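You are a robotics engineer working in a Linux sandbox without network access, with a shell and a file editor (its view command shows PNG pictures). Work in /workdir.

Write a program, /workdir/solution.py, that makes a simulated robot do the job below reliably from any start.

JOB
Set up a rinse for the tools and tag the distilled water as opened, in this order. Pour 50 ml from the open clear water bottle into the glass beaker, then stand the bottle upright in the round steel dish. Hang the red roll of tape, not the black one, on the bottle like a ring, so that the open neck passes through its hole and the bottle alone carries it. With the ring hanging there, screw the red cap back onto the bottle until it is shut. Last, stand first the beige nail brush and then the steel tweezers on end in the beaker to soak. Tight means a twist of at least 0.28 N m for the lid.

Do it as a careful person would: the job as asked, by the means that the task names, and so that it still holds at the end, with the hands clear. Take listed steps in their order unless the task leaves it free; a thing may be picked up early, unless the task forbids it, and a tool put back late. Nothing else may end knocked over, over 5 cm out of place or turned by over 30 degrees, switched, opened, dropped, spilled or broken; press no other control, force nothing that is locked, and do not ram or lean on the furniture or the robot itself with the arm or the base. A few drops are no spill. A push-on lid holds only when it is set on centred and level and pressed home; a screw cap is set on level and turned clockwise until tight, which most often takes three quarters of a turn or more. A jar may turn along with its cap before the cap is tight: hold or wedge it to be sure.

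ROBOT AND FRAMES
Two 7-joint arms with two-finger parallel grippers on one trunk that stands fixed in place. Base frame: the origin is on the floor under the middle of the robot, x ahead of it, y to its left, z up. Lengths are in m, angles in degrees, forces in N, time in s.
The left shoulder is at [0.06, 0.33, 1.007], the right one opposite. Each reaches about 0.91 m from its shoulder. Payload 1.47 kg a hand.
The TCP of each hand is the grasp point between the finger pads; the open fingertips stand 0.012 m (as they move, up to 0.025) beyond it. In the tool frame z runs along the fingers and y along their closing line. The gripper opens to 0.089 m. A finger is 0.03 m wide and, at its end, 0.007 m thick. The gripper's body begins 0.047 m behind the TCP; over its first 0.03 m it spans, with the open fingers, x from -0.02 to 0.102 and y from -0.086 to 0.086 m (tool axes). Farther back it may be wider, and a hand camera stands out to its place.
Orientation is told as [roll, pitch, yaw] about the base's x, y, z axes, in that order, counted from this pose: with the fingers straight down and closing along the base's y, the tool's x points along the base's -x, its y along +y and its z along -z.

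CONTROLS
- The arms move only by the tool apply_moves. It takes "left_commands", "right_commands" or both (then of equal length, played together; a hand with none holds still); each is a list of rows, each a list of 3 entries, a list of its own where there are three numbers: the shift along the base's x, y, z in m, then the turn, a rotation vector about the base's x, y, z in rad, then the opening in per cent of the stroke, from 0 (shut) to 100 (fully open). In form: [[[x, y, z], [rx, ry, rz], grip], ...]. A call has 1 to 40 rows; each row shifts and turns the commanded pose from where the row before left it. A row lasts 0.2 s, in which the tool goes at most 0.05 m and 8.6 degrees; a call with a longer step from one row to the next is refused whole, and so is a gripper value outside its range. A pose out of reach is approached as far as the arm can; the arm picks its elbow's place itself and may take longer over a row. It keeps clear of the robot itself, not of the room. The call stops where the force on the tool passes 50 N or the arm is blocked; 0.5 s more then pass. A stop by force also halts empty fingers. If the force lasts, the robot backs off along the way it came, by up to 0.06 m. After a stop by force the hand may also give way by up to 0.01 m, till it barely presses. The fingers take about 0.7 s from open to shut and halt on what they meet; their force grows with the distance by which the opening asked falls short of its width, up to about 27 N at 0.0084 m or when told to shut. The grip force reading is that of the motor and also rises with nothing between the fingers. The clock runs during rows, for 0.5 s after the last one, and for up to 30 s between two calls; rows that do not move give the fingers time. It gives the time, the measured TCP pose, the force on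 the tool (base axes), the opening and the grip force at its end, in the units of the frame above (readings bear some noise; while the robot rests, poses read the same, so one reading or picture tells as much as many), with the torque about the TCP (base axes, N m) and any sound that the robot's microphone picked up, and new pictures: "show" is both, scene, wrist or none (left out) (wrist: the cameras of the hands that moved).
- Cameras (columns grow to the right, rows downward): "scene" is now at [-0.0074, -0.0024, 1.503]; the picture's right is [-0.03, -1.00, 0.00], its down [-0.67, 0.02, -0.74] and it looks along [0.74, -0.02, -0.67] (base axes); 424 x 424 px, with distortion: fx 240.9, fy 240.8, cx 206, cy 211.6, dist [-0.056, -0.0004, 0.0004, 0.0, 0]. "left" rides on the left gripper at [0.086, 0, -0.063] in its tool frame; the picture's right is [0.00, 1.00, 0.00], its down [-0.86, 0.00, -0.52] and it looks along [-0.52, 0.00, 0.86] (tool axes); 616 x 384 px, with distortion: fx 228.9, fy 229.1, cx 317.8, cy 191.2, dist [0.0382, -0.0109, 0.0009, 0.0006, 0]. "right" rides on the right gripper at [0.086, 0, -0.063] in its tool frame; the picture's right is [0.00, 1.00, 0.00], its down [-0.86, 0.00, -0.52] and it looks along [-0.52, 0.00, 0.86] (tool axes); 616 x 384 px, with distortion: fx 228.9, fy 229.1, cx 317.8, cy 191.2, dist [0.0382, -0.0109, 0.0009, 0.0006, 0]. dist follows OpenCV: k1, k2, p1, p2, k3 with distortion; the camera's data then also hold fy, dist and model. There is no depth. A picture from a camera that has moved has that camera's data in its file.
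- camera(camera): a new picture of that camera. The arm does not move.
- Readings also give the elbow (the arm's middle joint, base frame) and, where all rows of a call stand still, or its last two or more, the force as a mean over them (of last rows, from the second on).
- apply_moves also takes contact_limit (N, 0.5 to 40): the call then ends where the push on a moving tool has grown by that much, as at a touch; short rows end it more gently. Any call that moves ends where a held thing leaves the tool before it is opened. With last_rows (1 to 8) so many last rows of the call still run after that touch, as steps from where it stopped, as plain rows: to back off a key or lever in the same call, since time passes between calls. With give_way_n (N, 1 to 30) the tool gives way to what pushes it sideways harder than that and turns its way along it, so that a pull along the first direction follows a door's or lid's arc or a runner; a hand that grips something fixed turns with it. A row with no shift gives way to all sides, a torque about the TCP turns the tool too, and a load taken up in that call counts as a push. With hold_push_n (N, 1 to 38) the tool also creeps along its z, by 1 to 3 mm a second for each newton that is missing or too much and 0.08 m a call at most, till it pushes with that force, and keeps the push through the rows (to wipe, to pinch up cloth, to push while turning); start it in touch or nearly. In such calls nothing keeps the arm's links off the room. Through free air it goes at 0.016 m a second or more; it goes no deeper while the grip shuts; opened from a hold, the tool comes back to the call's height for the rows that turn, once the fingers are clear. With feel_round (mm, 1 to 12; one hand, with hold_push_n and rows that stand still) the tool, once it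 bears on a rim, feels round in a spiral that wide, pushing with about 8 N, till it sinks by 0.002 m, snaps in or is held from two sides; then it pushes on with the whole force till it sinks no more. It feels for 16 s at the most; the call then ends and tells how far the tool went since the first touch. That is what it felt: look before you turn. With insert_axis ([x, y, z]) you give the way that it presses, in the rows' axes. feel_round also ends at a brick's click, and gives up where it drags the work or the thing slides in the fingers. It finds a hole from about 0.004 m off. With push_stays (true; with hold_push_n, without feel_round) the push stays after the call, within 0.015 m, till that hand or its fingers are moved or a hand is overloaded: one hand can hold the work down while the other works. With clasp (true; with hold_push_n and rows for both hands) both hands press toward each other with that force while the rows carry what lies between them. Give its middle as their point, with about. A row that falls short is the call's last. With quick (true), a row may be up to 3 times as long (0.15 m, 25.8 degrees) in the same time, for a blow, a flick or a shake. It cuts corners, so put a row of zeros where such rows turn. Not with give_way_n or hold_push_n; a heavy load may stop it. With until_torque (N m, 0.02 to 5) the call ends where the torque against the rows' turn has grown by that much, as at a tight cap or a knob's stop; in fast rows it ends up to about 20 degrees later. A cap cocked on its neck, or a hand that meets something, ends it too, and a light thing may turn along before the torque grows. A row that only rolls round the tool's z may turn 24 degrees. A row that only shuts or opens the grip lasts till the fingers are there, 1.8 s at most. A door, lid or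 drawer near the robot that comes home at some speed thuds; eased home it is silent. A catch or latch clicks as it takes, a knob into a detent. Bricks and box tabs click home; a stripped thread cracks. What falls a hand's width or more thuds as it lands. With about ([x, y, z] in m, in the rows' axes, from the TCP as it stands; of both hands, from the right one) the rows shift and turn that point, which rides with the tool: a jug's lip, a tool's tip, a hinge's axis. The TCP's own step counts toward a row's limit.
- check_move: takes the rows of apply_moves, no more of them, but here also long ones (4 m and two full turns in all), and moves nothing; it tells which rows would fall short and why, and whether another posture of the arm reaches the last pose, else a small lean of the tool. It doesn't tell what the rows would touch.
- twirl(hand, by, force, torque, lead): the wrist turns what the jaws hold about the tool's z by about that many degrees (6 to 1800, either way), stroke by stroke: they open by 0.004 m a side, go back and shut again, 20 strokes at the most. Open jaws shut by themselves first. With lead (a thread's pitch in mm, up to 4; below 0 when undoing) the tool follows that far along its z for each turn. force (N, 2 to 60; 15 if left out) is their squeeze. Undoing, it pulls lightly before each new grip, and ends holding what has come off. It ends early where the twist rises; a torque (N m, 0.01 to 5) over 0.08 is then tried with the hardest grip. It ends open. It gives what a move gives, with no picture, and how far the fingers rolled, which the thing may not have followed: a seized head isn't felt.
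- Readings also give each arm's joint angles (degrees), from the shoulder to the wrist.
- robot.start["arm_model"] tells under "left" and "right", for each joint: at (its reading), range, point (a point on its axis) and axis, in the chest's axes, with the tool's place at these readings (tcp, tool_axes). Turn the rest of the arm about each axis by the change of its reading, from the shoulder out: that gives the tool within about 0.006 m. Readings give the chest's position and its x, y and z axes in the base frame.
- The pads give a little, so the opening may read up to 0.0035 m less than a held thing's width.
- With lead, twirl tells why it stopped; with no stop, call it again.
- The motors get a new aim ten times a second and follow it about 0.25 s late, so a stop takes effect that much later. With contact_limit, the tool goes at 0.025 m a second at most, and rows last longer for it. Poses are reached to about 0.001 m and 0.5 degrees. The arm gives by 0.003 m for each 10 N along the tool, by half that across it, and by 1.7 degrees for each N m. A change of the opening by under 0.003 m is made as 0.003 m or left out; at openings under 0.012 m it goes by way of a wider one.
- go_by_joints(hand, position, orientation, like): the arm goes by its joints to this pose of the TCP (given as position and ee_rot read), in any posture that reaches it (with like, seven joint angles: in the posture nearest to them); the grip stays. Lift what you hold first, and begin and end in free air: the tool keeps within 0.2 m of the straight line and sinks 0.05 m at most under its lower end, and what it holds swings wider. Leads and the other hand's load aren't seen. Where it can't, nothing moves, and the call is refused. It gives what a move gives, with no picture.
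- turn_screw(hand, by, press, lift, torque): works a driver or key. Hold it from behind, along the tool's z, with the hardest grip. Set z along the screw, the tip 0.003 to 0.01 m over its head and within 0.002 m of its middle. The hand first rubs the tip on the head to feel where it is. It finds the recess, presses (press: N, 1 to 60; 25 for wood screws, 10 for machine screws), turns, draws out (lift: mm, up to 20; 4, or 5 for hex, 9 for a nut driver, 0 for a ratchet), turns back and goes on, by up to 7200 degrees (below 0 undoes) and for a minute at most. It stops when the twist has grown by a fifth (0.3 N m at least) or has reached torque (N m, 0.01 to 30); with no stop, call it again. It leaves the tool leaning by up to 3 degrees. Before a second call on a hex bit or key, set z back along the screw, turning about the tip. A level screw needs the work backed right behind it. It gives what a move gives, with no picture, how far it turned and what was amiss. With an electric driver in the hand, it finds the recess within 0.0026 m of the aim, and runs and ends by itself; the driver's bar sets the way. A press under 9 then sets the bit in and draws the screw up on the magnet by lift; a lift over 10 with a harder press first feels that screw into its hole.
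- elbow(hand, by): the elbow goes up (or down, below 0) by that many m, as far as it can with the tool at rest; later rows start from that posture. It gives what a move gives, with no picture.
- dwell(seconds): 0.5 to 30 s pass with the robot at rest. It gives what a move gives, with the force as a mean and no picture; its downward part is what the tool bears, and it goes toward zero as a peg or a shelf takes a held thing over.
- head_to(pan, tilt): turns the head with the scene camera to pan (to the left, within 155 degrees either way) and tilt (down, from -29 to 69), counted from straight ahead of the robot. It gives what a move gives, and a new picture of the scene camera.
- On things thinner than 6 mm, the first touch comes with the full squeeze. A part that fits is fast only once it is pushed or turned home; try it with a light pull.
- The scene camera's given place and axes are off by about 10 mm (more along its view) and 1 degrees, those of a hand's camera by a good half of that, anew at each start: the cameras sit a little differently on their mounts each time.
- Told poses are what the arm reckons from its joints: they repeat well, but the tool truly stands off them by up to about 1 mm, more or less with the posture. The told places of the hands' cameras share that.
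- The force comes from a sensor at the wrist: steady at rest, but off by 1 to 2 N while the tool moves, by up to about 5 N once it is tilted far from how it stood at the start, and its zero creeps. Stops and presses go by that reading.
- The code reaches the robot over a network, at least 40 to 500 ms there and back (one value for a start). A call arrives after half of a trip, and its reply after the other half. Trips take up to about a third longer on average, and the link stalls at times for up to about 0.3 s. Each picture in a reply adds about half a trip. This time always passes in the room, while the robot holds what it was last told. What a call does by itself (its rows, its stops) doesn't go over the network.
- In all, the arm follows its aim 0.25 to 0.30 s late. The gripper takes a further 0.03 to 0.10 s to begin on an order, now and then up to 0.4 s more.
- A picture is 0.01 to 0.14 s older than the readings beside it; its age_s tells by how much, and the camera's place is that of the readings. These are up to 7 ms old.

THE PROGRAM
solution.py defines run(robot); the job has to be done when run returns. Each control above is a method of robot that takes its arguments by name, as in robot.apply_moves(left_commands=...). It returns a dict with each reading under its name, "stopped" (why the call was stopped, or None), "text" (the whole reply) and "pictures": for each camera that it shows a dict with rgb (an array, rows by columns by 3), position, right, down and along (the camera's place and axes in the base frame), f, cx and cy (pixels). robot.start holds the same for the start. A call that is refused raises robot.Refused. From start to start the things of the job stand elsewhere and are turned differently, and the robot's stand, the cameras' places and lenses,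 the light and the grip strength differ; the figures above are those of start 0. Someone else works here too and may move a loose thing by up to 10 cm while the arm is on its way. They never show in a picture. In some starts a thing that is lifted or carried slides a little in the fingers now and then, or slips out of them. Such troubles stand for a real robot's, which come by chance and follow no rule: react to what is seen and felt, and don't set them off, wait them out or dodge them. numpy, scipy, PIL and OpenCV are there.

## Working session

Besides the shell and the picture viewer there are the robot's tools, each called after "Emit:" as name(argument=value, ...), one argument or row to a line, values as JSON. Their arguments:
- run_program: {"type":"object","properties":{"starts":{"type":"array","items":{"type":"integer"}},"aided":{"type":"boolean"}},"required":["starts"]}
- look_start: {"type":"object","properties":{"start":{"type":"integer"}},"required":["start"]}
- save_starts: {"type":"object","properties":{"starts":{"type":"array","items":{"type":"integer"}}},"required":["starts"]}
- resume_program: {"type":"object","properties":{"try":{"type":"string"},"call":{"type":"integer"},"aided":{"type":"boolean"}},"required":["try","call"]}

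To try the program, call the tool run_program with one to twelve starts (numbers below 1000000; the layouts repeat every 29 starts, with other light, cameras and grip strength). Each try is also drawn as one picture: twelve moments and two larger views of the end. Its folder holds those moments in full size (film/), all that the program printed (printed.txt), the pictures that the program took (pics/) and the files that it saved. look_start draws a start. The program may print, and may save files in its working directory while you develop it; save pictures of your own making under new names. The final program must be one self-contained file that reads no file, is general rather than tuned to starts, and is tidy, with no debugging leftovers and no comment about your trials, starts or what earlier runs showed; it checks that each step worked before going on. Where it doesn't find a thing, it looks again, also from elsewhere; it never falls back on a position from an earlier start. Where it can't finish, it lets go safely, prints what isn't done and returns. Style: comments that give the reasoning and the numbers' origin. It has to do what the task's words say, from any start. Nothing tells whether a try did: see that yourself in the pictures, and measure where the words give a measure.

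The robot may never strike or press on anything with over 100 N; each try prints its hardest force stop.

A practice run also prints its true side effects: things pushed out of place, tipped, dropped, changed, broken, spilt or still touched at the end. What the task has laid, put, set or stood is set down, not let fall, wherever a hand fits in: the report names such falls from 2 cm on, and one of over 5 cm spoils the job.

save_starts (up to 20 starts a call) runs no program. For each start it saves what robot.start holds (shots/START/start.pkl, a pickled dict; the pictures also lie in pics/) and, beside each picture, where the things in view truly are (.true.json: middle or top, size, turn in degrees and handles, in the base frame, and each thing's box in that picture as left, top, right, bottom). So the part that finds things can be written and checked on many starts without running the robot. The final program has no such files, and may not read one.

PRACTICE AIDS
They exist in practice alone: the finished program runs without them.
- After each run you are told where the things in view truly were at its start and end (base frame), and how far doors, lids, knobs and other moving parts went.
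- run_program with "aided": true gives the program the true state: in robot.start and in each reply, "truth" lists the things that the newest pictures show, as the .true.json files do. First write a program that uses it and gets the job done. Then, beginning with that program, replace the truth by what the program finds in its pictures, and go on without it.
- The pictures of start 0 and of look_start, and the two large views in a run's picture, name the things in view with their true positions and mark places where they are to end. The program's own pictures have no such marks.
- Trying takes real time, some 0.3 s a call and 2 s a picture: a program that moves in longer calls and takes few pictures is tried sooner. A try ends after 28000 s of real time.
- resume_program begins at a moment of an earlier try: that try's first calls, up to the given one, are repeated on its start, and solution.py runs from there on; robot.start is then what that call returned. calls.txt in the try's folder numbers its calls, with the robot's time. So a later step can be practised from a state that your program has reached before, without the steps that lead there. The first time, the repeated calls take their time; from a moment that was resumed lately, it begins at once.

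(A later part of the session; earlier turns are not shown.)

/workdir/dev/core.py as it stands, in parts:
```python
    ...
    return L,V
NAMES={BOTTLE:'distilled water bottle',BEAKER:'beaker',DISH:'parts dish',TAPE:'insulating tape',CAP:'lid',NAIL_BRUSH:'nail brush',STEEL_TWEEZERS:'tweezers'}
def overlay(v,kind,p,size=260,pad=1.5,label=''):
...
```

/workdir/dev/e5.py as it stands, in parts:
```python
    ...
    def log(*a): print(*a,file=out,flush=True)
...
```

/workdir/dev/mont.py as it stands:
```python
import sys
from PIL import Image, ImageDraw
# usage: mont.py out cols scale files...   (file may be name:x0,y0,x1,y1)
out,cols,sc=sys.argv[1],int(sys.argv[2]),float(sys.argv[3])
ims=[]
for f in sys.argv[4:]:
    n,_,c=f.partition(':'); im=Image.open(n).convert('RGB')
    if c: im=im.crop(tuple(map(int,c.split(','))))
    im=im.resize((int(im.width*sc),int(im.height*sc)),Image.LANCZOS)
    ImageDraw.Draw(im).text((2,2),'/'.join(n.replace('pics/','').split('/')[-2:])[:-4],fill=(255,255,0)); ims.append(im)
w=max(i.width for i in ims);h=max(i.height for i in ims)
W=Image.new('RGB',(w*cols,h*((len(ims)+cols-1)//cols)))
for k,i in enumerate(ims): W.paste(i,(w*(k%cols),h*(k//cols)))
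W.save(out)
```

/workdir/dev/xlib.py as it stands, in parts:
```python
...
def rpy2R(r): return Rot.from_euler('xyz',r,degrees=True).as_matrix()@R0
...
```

```bash
cd /workdir; for n in 0 29; do grep -v "^go\|touch\|\[\]$" runs/007_start$n/log.txt | cut -c1-330 | sed 's/distilled water //;s/insulating //'; done; P=runs/007_start29/pics; python dev/mont.py v/a.png 4 0.62 $(ls $P/0[0-9][0-9]_*.png | grep -v 000_)
```

```text
down 17.7 [0.6652, 0.2204, 0.9045] [0.2, 0.4, 0.1] [0.04, -0.03, 0.08] 0.0704 26.3 [  78.   67.  -52.   78. -169.   38. -142.] stopped in row 5 (right hand): the force on the tool changed by as much as was asked; the commanded pose now lies on the row's line, as far along as the tool got ["stopped in row 5 (right hand): the forc
  pic right [('bottle', [0.666, 0.22, 0.885], 123.0, 0, [0.764, 1.007])]
  pic left [('tape', [0.529, 0.31, 1.069], -80.0, 0, [1.06, 1.079]), ('insulating tape', [0.625, 0.46, 0.759], -90.0, 0, [0.75, 0.769])]
  pic right [('tape', [0.666, 0.22, 1.022], -80.0, 0, [1.012, 1.032])]
ring down 61.1 [0.666, 0.2198, 0.9908] [-0.1, -0.4, 0.6] [0.02, 0.06, 0.0] 0.0611 27.5 [ 24.  30. -19.  74.   9.  78. -85.] stopped in row 26 (left hand): the force on the tool changed by as much as was asked; the commanded pose now lies on the row's line, as far along as the tool got ["stopped in row 26 (left hand): the force o
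  pic right [('bottle', [0.666, 0.22, 0.886], 123.0, 0, [0.764, 1.007]), ('tape', [0.666, 0.22, 0.975], -80.0, 0, [0.966, 0.985])]
  pic right [('bottle', [0.666, 0.22, 0.885], 123.0, 0, [0.764, 1.007]), ('tape', [0.666, 0.22, 0.975], -80.0, 0, [0.966, 0.985])]
  pic left [('lid', [0.569, 0.119, 1.072], -90.0, 0, [1.061, 1.083])]
  pic right [('lid', [0.668, 0.22, 1.06], -16.0, 0, [1.048, 1.071])]
  pic left [('bottle', [0.668, 0.22, 0.886], 123.0, 0, [0.764, 1.007])]
cap down 94.8 [0.6662, 0.2203, 1.0242] [1.1, 0.2, 0.9] [-0.06, 0.17, 0.0] 0.0346 26.3 [ 24.  31. -21.  67.  11.  84. -56.] stopped in row 24 (left hand): the force on the tool changed by as much as was asked; the commanded pose now lies on the row's line, as far along as the tool got ["stopped in row 24 (left hand): the force on
  pic left [('bottle', [0.667, 0.22, 0.886], 123.0, 0, [0.764, 1.007]), ('tape', [0.667, 0.22, 0.975], -87.0, 1, [0.964, 0.985]), ('lid', [0.667, 0.22, 1.003], -16.0, 0, [0.991, 1.014])]
twirl 122.6 [0.6666, 0.219, 1.021] [0.1, 0.0, 0.6] [0.0, 0.01, 0.01] 0.0515 0.1 [ 14.  30.  -5.  67.   2.  83. -80.] the twist at the wrist rose to the torque asked for ['fingers rolled: 240.0', 'strokes: 4', 'stopped: the twist at the wrist rose to the torque asked for']
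  pic left [('bottle', [0.667, 0.22, 0.886], 122.0, 0, [0.764, 1.007]), ('tape', [0.667, 0.219, 0.975], -88.0, 2, [0.964, 0.985]), ('lid', [0.667, 0.219, 1.0], 76.0, 0, [0.989, 1.011])]
twirl 135.5 [0.6665, 0.2183, 1.0214] [0.0, 0.2, 0.4] [-0.04, 0.01, 0.01] 0.0515 0.2 [ 13.  30.  -4.  67.   1.  83. -84.] the twist at the wrist rose to the torque asked for ['fingers rolled: 1.0', 'strokes: 2', 'stopped: the twist at the wrist rose to the torque asked for']
  pic left [('bottle', [0.667, 0.22, 0.886], 121.0, 0, [0.764, 1.008]), ('tape', [0.666, 0.219, 0.975], -89.0, 2, [0.964, 0.985]), ('lid', [0.667, 0.219, 1.0], 73.0, 0, [0.988, 1.011])]
  pic right [('bottle', [0.668, 0.22, 0.885], 121.0, 0, [0.764, 1.007]), ('tape', [0.668, 0.22, 0.975], -89.0, 1, [0.964, 0.985]), ('lid', [0.668, 0.22, 0.999], 72.0, 0, [0.988, 1.01]), ('insulating tape', [0.625, 0.46, 0.759], -90.0, 0, [0.75, 0.769])]
down 17.4 [0.6653, 0.2199, 0.9051] [0.3, 0.2, 0.1] [-0.06, 0.04, 0.01] 0.0709 27.0 [  78.   67.  -52.   78. -169.   38. -142.] stopped in row 5 (right hand): the force on the tool changed by as much as was asked; the commanded pose now lies on the row's line, as far along as the tool got ["stopped in row 5 (right hand): the forc
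  pic right [('bottle', [0.666, 0.221, 0.885], 124.0, 0, [0.764, 1.007])]
  pic left [('tape', [0.529, 0.309, 1.07], -80.0, 0, [1.06, 1.08]), ('insulating tape', [0.625, 0.46, 0.759], -90.0, 0, [0.75, 0.769])]
  pic right [('tape', [0.668, 0.221, 1.023], -80.0, 0, [1.014, 1.033])]
ring down 38.6 [0.6683, 0.2212, 0.9935] [-0.4, 0.3, -0.2] [-0.05, 0.0, 0.0] 0.0612 28.4 [ 20.  30. -15.  72.   7.  78. -84.] stopped in row 24 (left hand): the force on the tool changed by as much as was asked; the commanded pose now lies on the row's line, as far along as the tool got ["stopped in row 24 (left hand): the force 
  pic right [('bottle', [0.667, 0.221, 0.886], 124.0, 0, [0.764, 1.007]), ('tape', [0.669, 0.221, 0.979], -80.0, 0, [0.97, 0.989])]
  pic right [('bottle', [0.666, 0.221, 0.885], 124.0, 0, [0.764, 1.007]), ('tape', [0.668, 0.221, 0.975], -86.0, 5, [0.962, 0.987])]
  pic left [('lid', [0.57, 0.12, 1.071], -90.0, 0, [1.06, 1.082])]
  pic right [('lid', [0.669, 0.221, 1.059], -16.0, 0, [1.048, 1.07])]
  pic left [('bottle', [0.668, 0.221, 0.886], 123.0, 0, [0.764, 1.007])]
cap down 69.0 [0.669, 0.2211, 1.0394] [0.0, 0.4, 0.7] [-0.06, 0.01, 0.0] 0.0346 27.7 [ 21.  32. -17.  63.   9.  87. -55.] stopped in row 9 (left hand): the force on the tool changed by as much as was asked; the commanded pose now lies on the row's line, as far along as the tool got ["stopped in row 9 (left hand): the force on th
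  pic left [('bottle', [0.668, 0.221, 0.885], 123.0, 0, [0.764, 1.007]), ('tape', [0.668, 0.221, 0.975], -87.0, 1, [0.965, 0.984]), ('lid', [0.669, 0.221, 1.018], -16.0, 0, [1.007, 1.029])]
twirl 113.3 [0.6683, 0.221, 1.0325] [0.1, 0.1, 0.2] [-0.03, 0.01, -0.01] 0.0511 0.1 [ 16.  30.  -9.  66.   5.  84. -14.] the twist at the wrist rose to the torque asked for ['fingers rolled: 369.0', 'strokes: 5', 'stopped: the twist at the wrist rose to the torque asked for']
  pic left [('bottle', [0.668, 0.22, 0.886], 118.0, 1, [0.764, 1.008]), ('tape', [0.668, 0.221, 0.975], -92.0, 1, [0.965, 0.985]), ('lid', [0.668, 0.221, 1.0], -33.0, 1, [0.989, 1.011])]
twirl 126.0 [0.6682, 0.2205, 1.0326] [-0.1, 0.4, 0.2] [-0.07, -0.02, -0.01] 0.0511 0.1 [ 15.  30.  -8.  66.   4.  84. -18.] the twist at the wrist rose to the torque asked for ['fingers rolled: 1.0', 'strokes: 2', 'stopped: the twist at the wrist rose to the torque asked for']
  pic left [('bottle', [0.667, 0.221, 0.886], 118.0, 1, [0.764, 1.008]), ('tape', [0.668, 0.221, 0.975], -92.0, 1, [0.965, 0.985]), ('lid', [0.668, 0.222, 1.0], -39.0, 1, [0.988, 1.011])]
  pic right [('bottle', [0.667, 0.219, 0.885], 118.0, 0, [0.764, 1.007]), ('tape', [0.667, 0.22, 0.975], -92.0, 0, [0.965, 0.984]), ('lid', [0.667, 0.219, 0.999], -39.0, 0, [0.988, 1.01]), ('insulating tape', [0.625, 0.46, 0.759], -90.0, 0, [0.75, 0.769])]
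```

View /workdir/v/a.png

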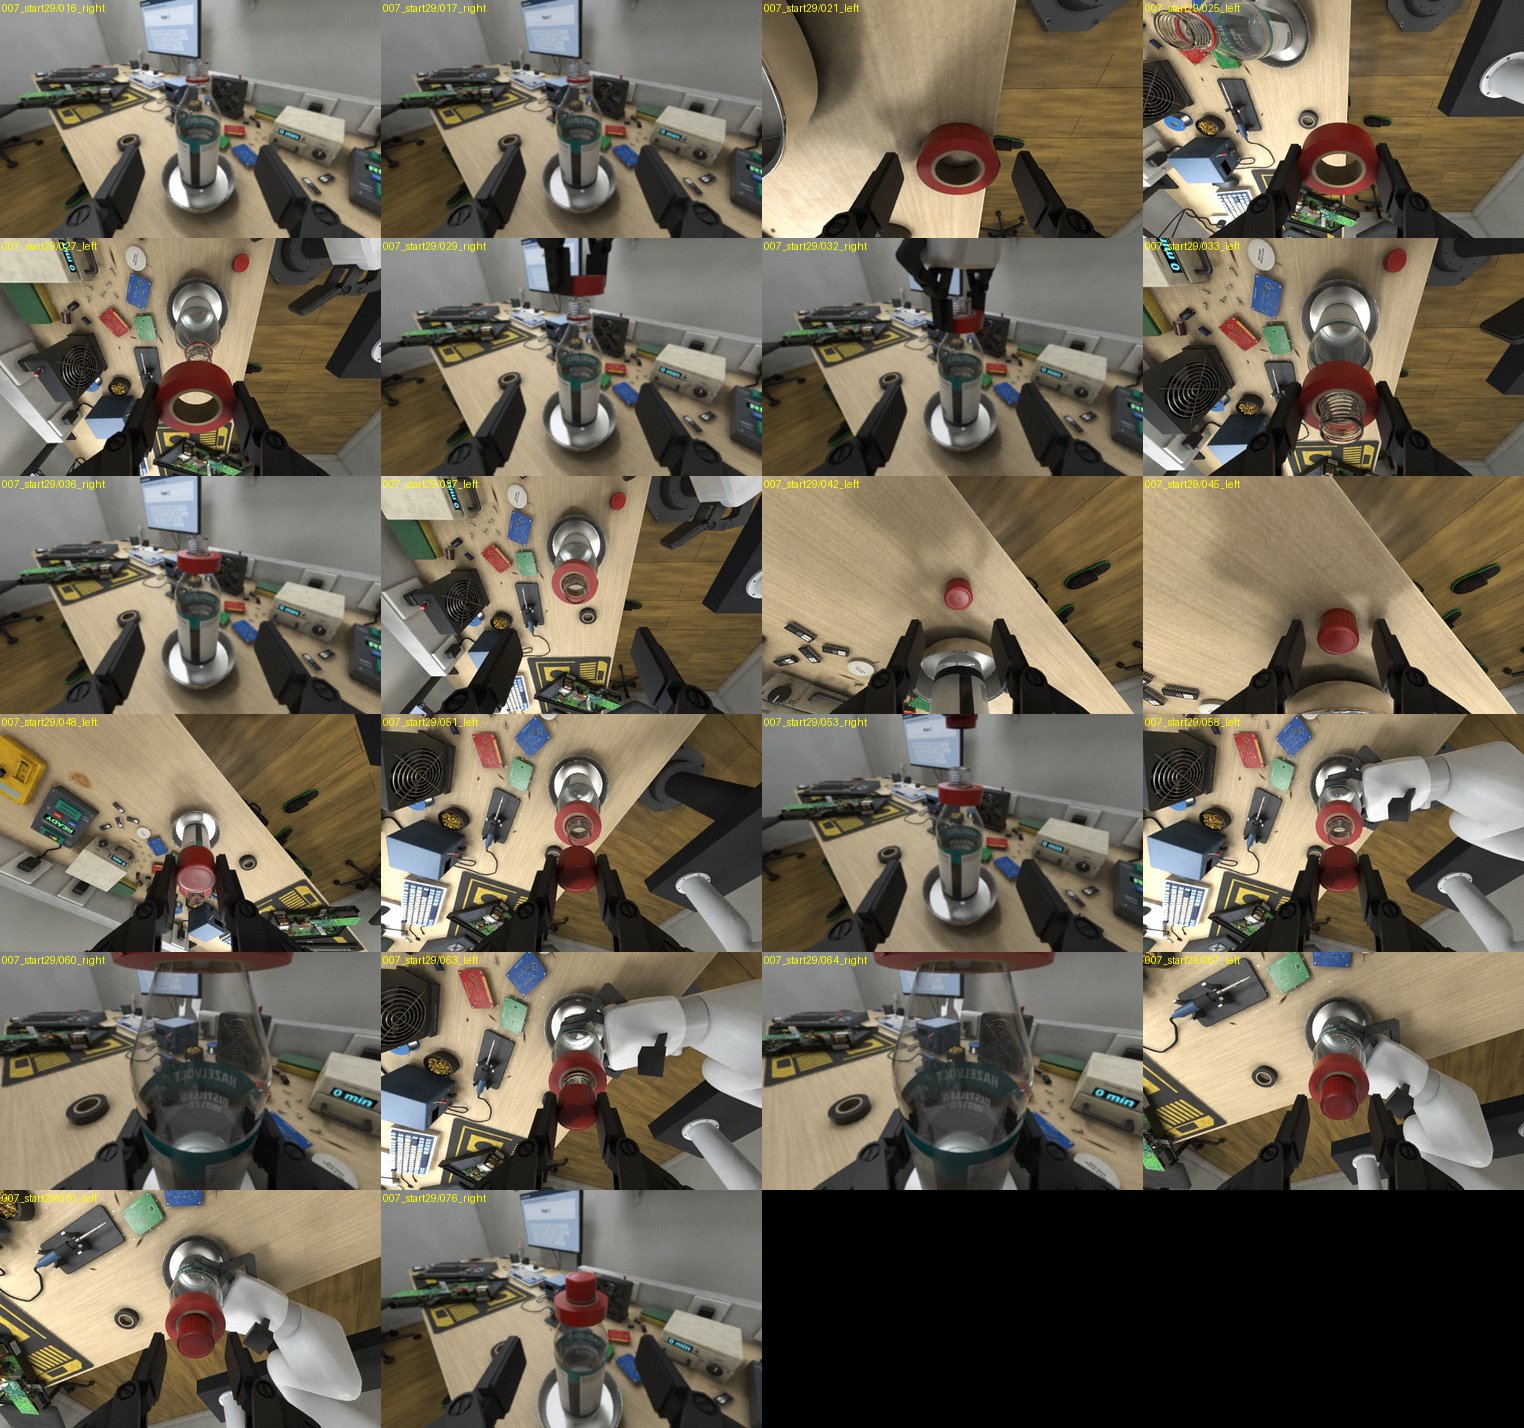

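```bash
cd /workdir; python dev/mont.py v/a.png 2 0.9 runs/007_start29/film/$(ls runs/007_start29/film | sed -n 7p) runs/007_start58/film/04_26s.png
```

```text
(no output)
```

View /workdir/v/a.png

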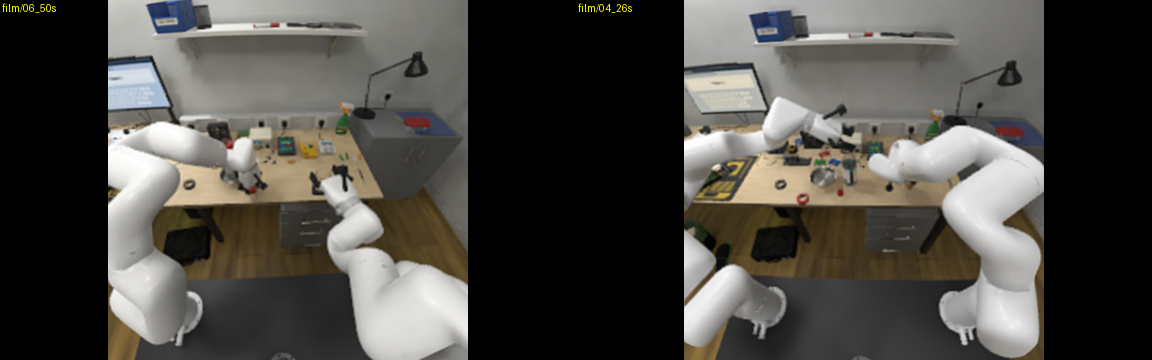

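```bash
cd /workdir/dev; sed -n 1,60p e3.py | cut -c1-220; python - <<'E'
from xlib import *
for n in (0,16,27):
    L=pickle.load(open(f'../runs/005_start{n}/log.pkl','rb'))
    print(n,len(L),type(L[0]), [type(x) for x in L[0]] if isinstance(L[0],tuple) else list(L[0])[:5])
E
```

```text
def run(robot):
    np.set_printoptions(precision=3,suppress=True,linewidth=150)
    b=Bot(robot); T=truth(robot.start); LOG=[]
    b.move('left',[0.45,0.30,1.15],R0)
    B=np.array(T['distilled water bottle']['centre']); az=25; d=side_R(az)[:,2]
    K=np.array(T['beaker']['top'])
    r=b.joints('right',B-0.12*d+[0,0,0.15],side_R(az),like=[54,42,-20,108,-169,57,-160])
    b.move('right',B-0.12*d,side_R(az))
    b.move('right',B,side_R(az),v=0.02)
    def w(tag,n=1):
        o=[]
        for i in range(n):
            r=robot.dwell(seconds=0.5); b.last=r; p,R=b.pose('right')
            LOG.append((tag,{k:v for k,v in r.items() if k not in('pictures','truth')}))
            F=np.array(r['right_ft_force']); Ts=np.array(r['right_torque'])+np.cross(0.15*R[:,2],F)
            o.append(f"{r['right_mean force'][2]:.2f}/{Ts@np.cross([0,0,1],R[:,2])/0.15:.2f}"+''.join(l for l in r['text'].split('\n') if 'heard' in l))
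        print(tag,r['t'],' '.join(o),r['right_torque']); return r['right_mean force'][2]
    w('empty',4)
    b.move('right',grip=0)
    b.move('right',B+[0,0,0.03],v=0.015); w('lift',4)
    b.move('right',B+[0,0,0.13],v=0.03)
    az=10; Ru=side_R(az); z=Ru[:,2]; lipT=np.array([0.993-0.871,0.013,0])
    def pose(th):
        R=rv(z*np.radians(th))@Ru; t=np.radians(th)
        h=max(0.02,0.243*np.cos(t)+0.025*np.sin(t)+0.02-0.095,np.interp(th,[0,30,60,75,90],[0.27,0.2,0.06,0.035,0.02]))
        return np.array([K[0],K[1],0.845+h])-0.008*Ru[:,1]-R@lipT,R
    b.move('right',*pose(0),v=0.03)
    for th in [15,30,45,60]: b.move('right',*pose(th),v=0.03,w=6)
    w(60,4)
    for k in range(3):
        b.move('right',*pose(66),v=0.02,w=3); b.move('right',*pose(60),v=0.02,w=3); w(60,4)
    b.move('left',[0.6,0.15,1.15],R0); b.move('left',[K[0]+0.1,0.13,1.12],rv([-0.7,0,0])@R0)
    b.cam('left')
    tot=0
    for th in list(np.arange(62,80,3.))+list(np.arange(80,112,1.0)):
        r=b.move('right',*pose(th),v=0.02,w=3)
        if 'heard' in r['text']: print(r['text'].split('\n')[-1])
        f=w(th); f2=w(th)
        if f2-f>0.025:
            b.cam('left'); f2=w(th,8); tot+=f2-f
        if tot>0.3: break
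    b.move('right',*pose(th-10),v=0.02,w=3)
    b.move('right',*pose(60),v=0.02,w=5); w(60,4)
    for k in range(3):
        b.move('right',*pose(66),v=0.02,w=3); b.move('right',*pose(60),v=0.02,w=3); w(60,4)
    b.cam('left')
    b.move('left',[0.45,0.30,1.15],R0)
    for th in [45,30,15,0]: b.move('right',*pose(th),v=0.03,w=6)
    D=np.array(T['parts dish']['top'])
    b.move('right',[D[0],D[1],1.0],side_R(42),v=0.03)
    b.move('right',[D[0],D[1],0.895],side_R(42),v=0.03)
    r=b.move('right',[D[0],D[1],0.865],side_R(42),v=0.002,contact_limit=3); w('down')
    b.move('right',grip=100)
    p,R=b.pose('right'); b.move('right',p-0.1*R[:,2],v=0.03)
    b.move('right',p-0.1*R[:,2]+[0,0,0.1]); b.cam('right')
    b.move('right',K+[-0.08,0,0.25],side_R(0))
    b.move('right',K+[-0.08,0,0.1],side_R(0)); r=b.cam('right')
    b.move('right',K+[-0.08,0,0.05],side_R(0,10)); r=b.cam('right')
    pickle.dump(LOG,open('log.pkl','wb'))
0 97 <class 'tuple'> [<class 'str'>, <class 'dict'>]
16 107 <class 'tuple'> [<class 'str'>, <class 'dict'>]
27 115 <class 'tuple'> [<class 'str'>, <class 'dict'>]
```

```bash
cd /workdir/dev; python - <<'E'
from xlib import *
import itertools
for n in (0,16,27):
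    L=pickle.load(open(f'../runs/005_start{n}/log.pkl','rb')); print('start',n)
    for tag,g in itertools.groupby(L,key=lambda x:x[0]):
        g=[x[1] for x in g]
        if not isinstance(tag,str) and 60<tag<89: continue
        o=[]
        for r in g:
            R=rpy2R(r['right_ee_rot']); z=R[:,2]; w=(np.array(r['right_torque'])+np.cross(0.155*z,r['right_ft_force']))@np.cross([0,0,1],z)/0.155
            o.append(f"{-r['right_mean force'][2]:.2f}/{w:.2f}")
        print(' ',tag,g[0]['t'],g[-1]['t'],f"roll {np.degrees(np.arccos(R[2,0])):.2f}",' '.join(o[:12]))
E
```

```text
start 0
  empty 10.2 13.6 roll 0.20 -0.68/-0.35 -0.69/-0.35 -0.70/-0.35 -0.70/-0.41
  lift 17.5 20.9 roll 0.10 1.57/1.81 1.58/1.86 1.60/1.77 1.58/1.89
  60 31.4 55.0 roll 60.30 1.45/2.04 1.51/2.08 1.52/2.03 1.53/2.04 1.62/2.00 1.65/1.99 1.65/2.05 1.66/2.09 1.83/2.10 1.82/2.14 1.81/2.04 1.82/2.14
  89.0 108.8 109.9 roll 88.90 1.50/2.02 1.49/2.02
  90.0 112.0 113.1 roll 89.90 1.64/2.06 1.63/2.11
  91.0 115.1 116.2 roll 91.00 1.59/2.04 1.59/2.08
  92.0 118.2 128.6 roll 92.00 1.86/2.13 1.83/2.03 1.80/2.00 1.77/1.95 1.77/2.02 1.76/1.93 1.76/1.93 1.75/1.97 1.75/1.92 1.75/1.96
  93.0 130.6 141.0 roll 93.20 1.43/1.89 1.36/1.73 1.30/1.73 1.26/1.63 1.22/1.62 1.18/1.62 1.18/1.69 1.17/1.63 1.16/1.59 1.14/1.69
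  60 145.2 169.1 roll 60.00 1.28/1.62 1.28/1.58 1.26/1.68 1.27/1.64 1.57/1.58 1.58/1.65 1.58/1.65 1.58/1.58 1.33/1.62 1.31/1.54 1.32/1.63 1.31/1.67
  down 187.0 187.0 roll 0.10 -0.83/-0.93
start 16
  empty 11.1 14.7 roll nan -0.14/-0.04 -0.14/0.04 -0.14/-0.04 -0.15/0.04
  lift 18.8 22.4 roll 0.00 2.05/2.20 2.02/2.20 2.00/2.26 2.02/2.20
  60 32.2 57.8 roll 60.10 1.98/2.21 1.98/2.22 1.98/2.21 1.96/2.19 1.76/2.28 1.77/2.21 1.78/2.25 1.77/2.21 1.99/2.22 1.97/2.22 1.98/2.22 1.97/2.18
  89.0 115.3 116.5 roll 88.90 1.91/2.23 1.93/2.21
  90.0 118.6 119.8 roll 90.10 2.07/2.13 2.09/2.23
  91.0 122.0 123.2 roll 91.00 2.09/2.23 2.09/2.29
  92.0 125.3 136.5 roll 92.00 2.06/2.16 2.03/2.15 2.03/2.22 2.04/2.12 2.05/2.22 2.08/2.22 2.07/2.14 2.06/2.12 2.05/2.12 2.03/2.21
  93.0 138.7 149.8 roll 92.90 1.86/2.07 1.82/2.05 1.78/1.97 1.76/2.01 1.74/1.95 1.73/2.01 1.72/1.97 1.72/1.91 1.72/1.91 1.72/2.00
  94.0 151.9 163.1 roll 93.90 1.96/1.87 1.91/1.82 1.84/1.81 1.83/1.79 1.81/1.71 1.80/1.70 1.80/1.80 1.78/1.76 1.77/1.76 1.77/1.76
  60 167.6 193.4 roll 60.20 1.45/1.69 1.47/1.75 1.47/1.65 1.46/1.65 1.64/1.71 1.63/1.71 1.60/1.71 1.57/1.69 1.53/1.79 1.52/1.69 1.52/1.79 1.51/1.75
  down 212.5 212.5 roll 0.00 -0.76/-0.10
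start 27
  empty 11.2 14.8 roll 0.00 -0.01/0.17 0.01/0.23 0.01/0.13 0.01/0.14
  lift 19.7 23.3 roll nan 2.30/2.47 2.28/2.51 2.30/2.47 2.31/2.55
  60 34.3 59.8 roll 60.00 2.31/2.28 2.30/2.28 2.25/2.28 2.24/2.29 2.43/2.28 2.45/2.24 2.45/2.28 2.43/2.24 2.68/2.16 2.70/2.24 2.70/2.24 2.68/2.26
  89.0 136.5 137.6 roll 88.60 2.58/2.15 2.59/2.25
  90.0 139.7 140.9 roll 90.20 2.53/2.21 2.54/2.21
  91.0 143.0 144.2 roll 90.70 2.58/2.25 2.60/2.24
  92.0 146.3 157.3 roll 92.30 2.56/2.25 2.50/2.30 2.45/2.15 2.42/2.17 2.41/2.15 2.40/2.07 2.38/2.14 2.38/2.07 2.37/2.15 2.38/2.01
  93.0 159.5 160.7 roll 92.70 2.21/2.09 2.20/1.94
  94.0 162.7 173.7 roll 94.00 2.44/1.86 2.37/1.76 2.30/1.83 2.27/1.76 2.23/1.70 2.25/1.65 2.25/1.66 2.24/1.63 2.26/1.66 2.25/1.70
  60 178.1 203.3 roll 60.40 2.01/1.69 2.00/1.68 1.97/1.71 1.98/1.73 2.04/1.68 2.06/1.70 2.08/1.58 2.09/1.64 2.13/1.64 2.14/1.60 2.16/1.64 2.15/1.68
  down 220.0 220.0 roll 0.30 0.07/0.36<stdin>:12: RuntimeWarning: invalid value encountered in arccos
```

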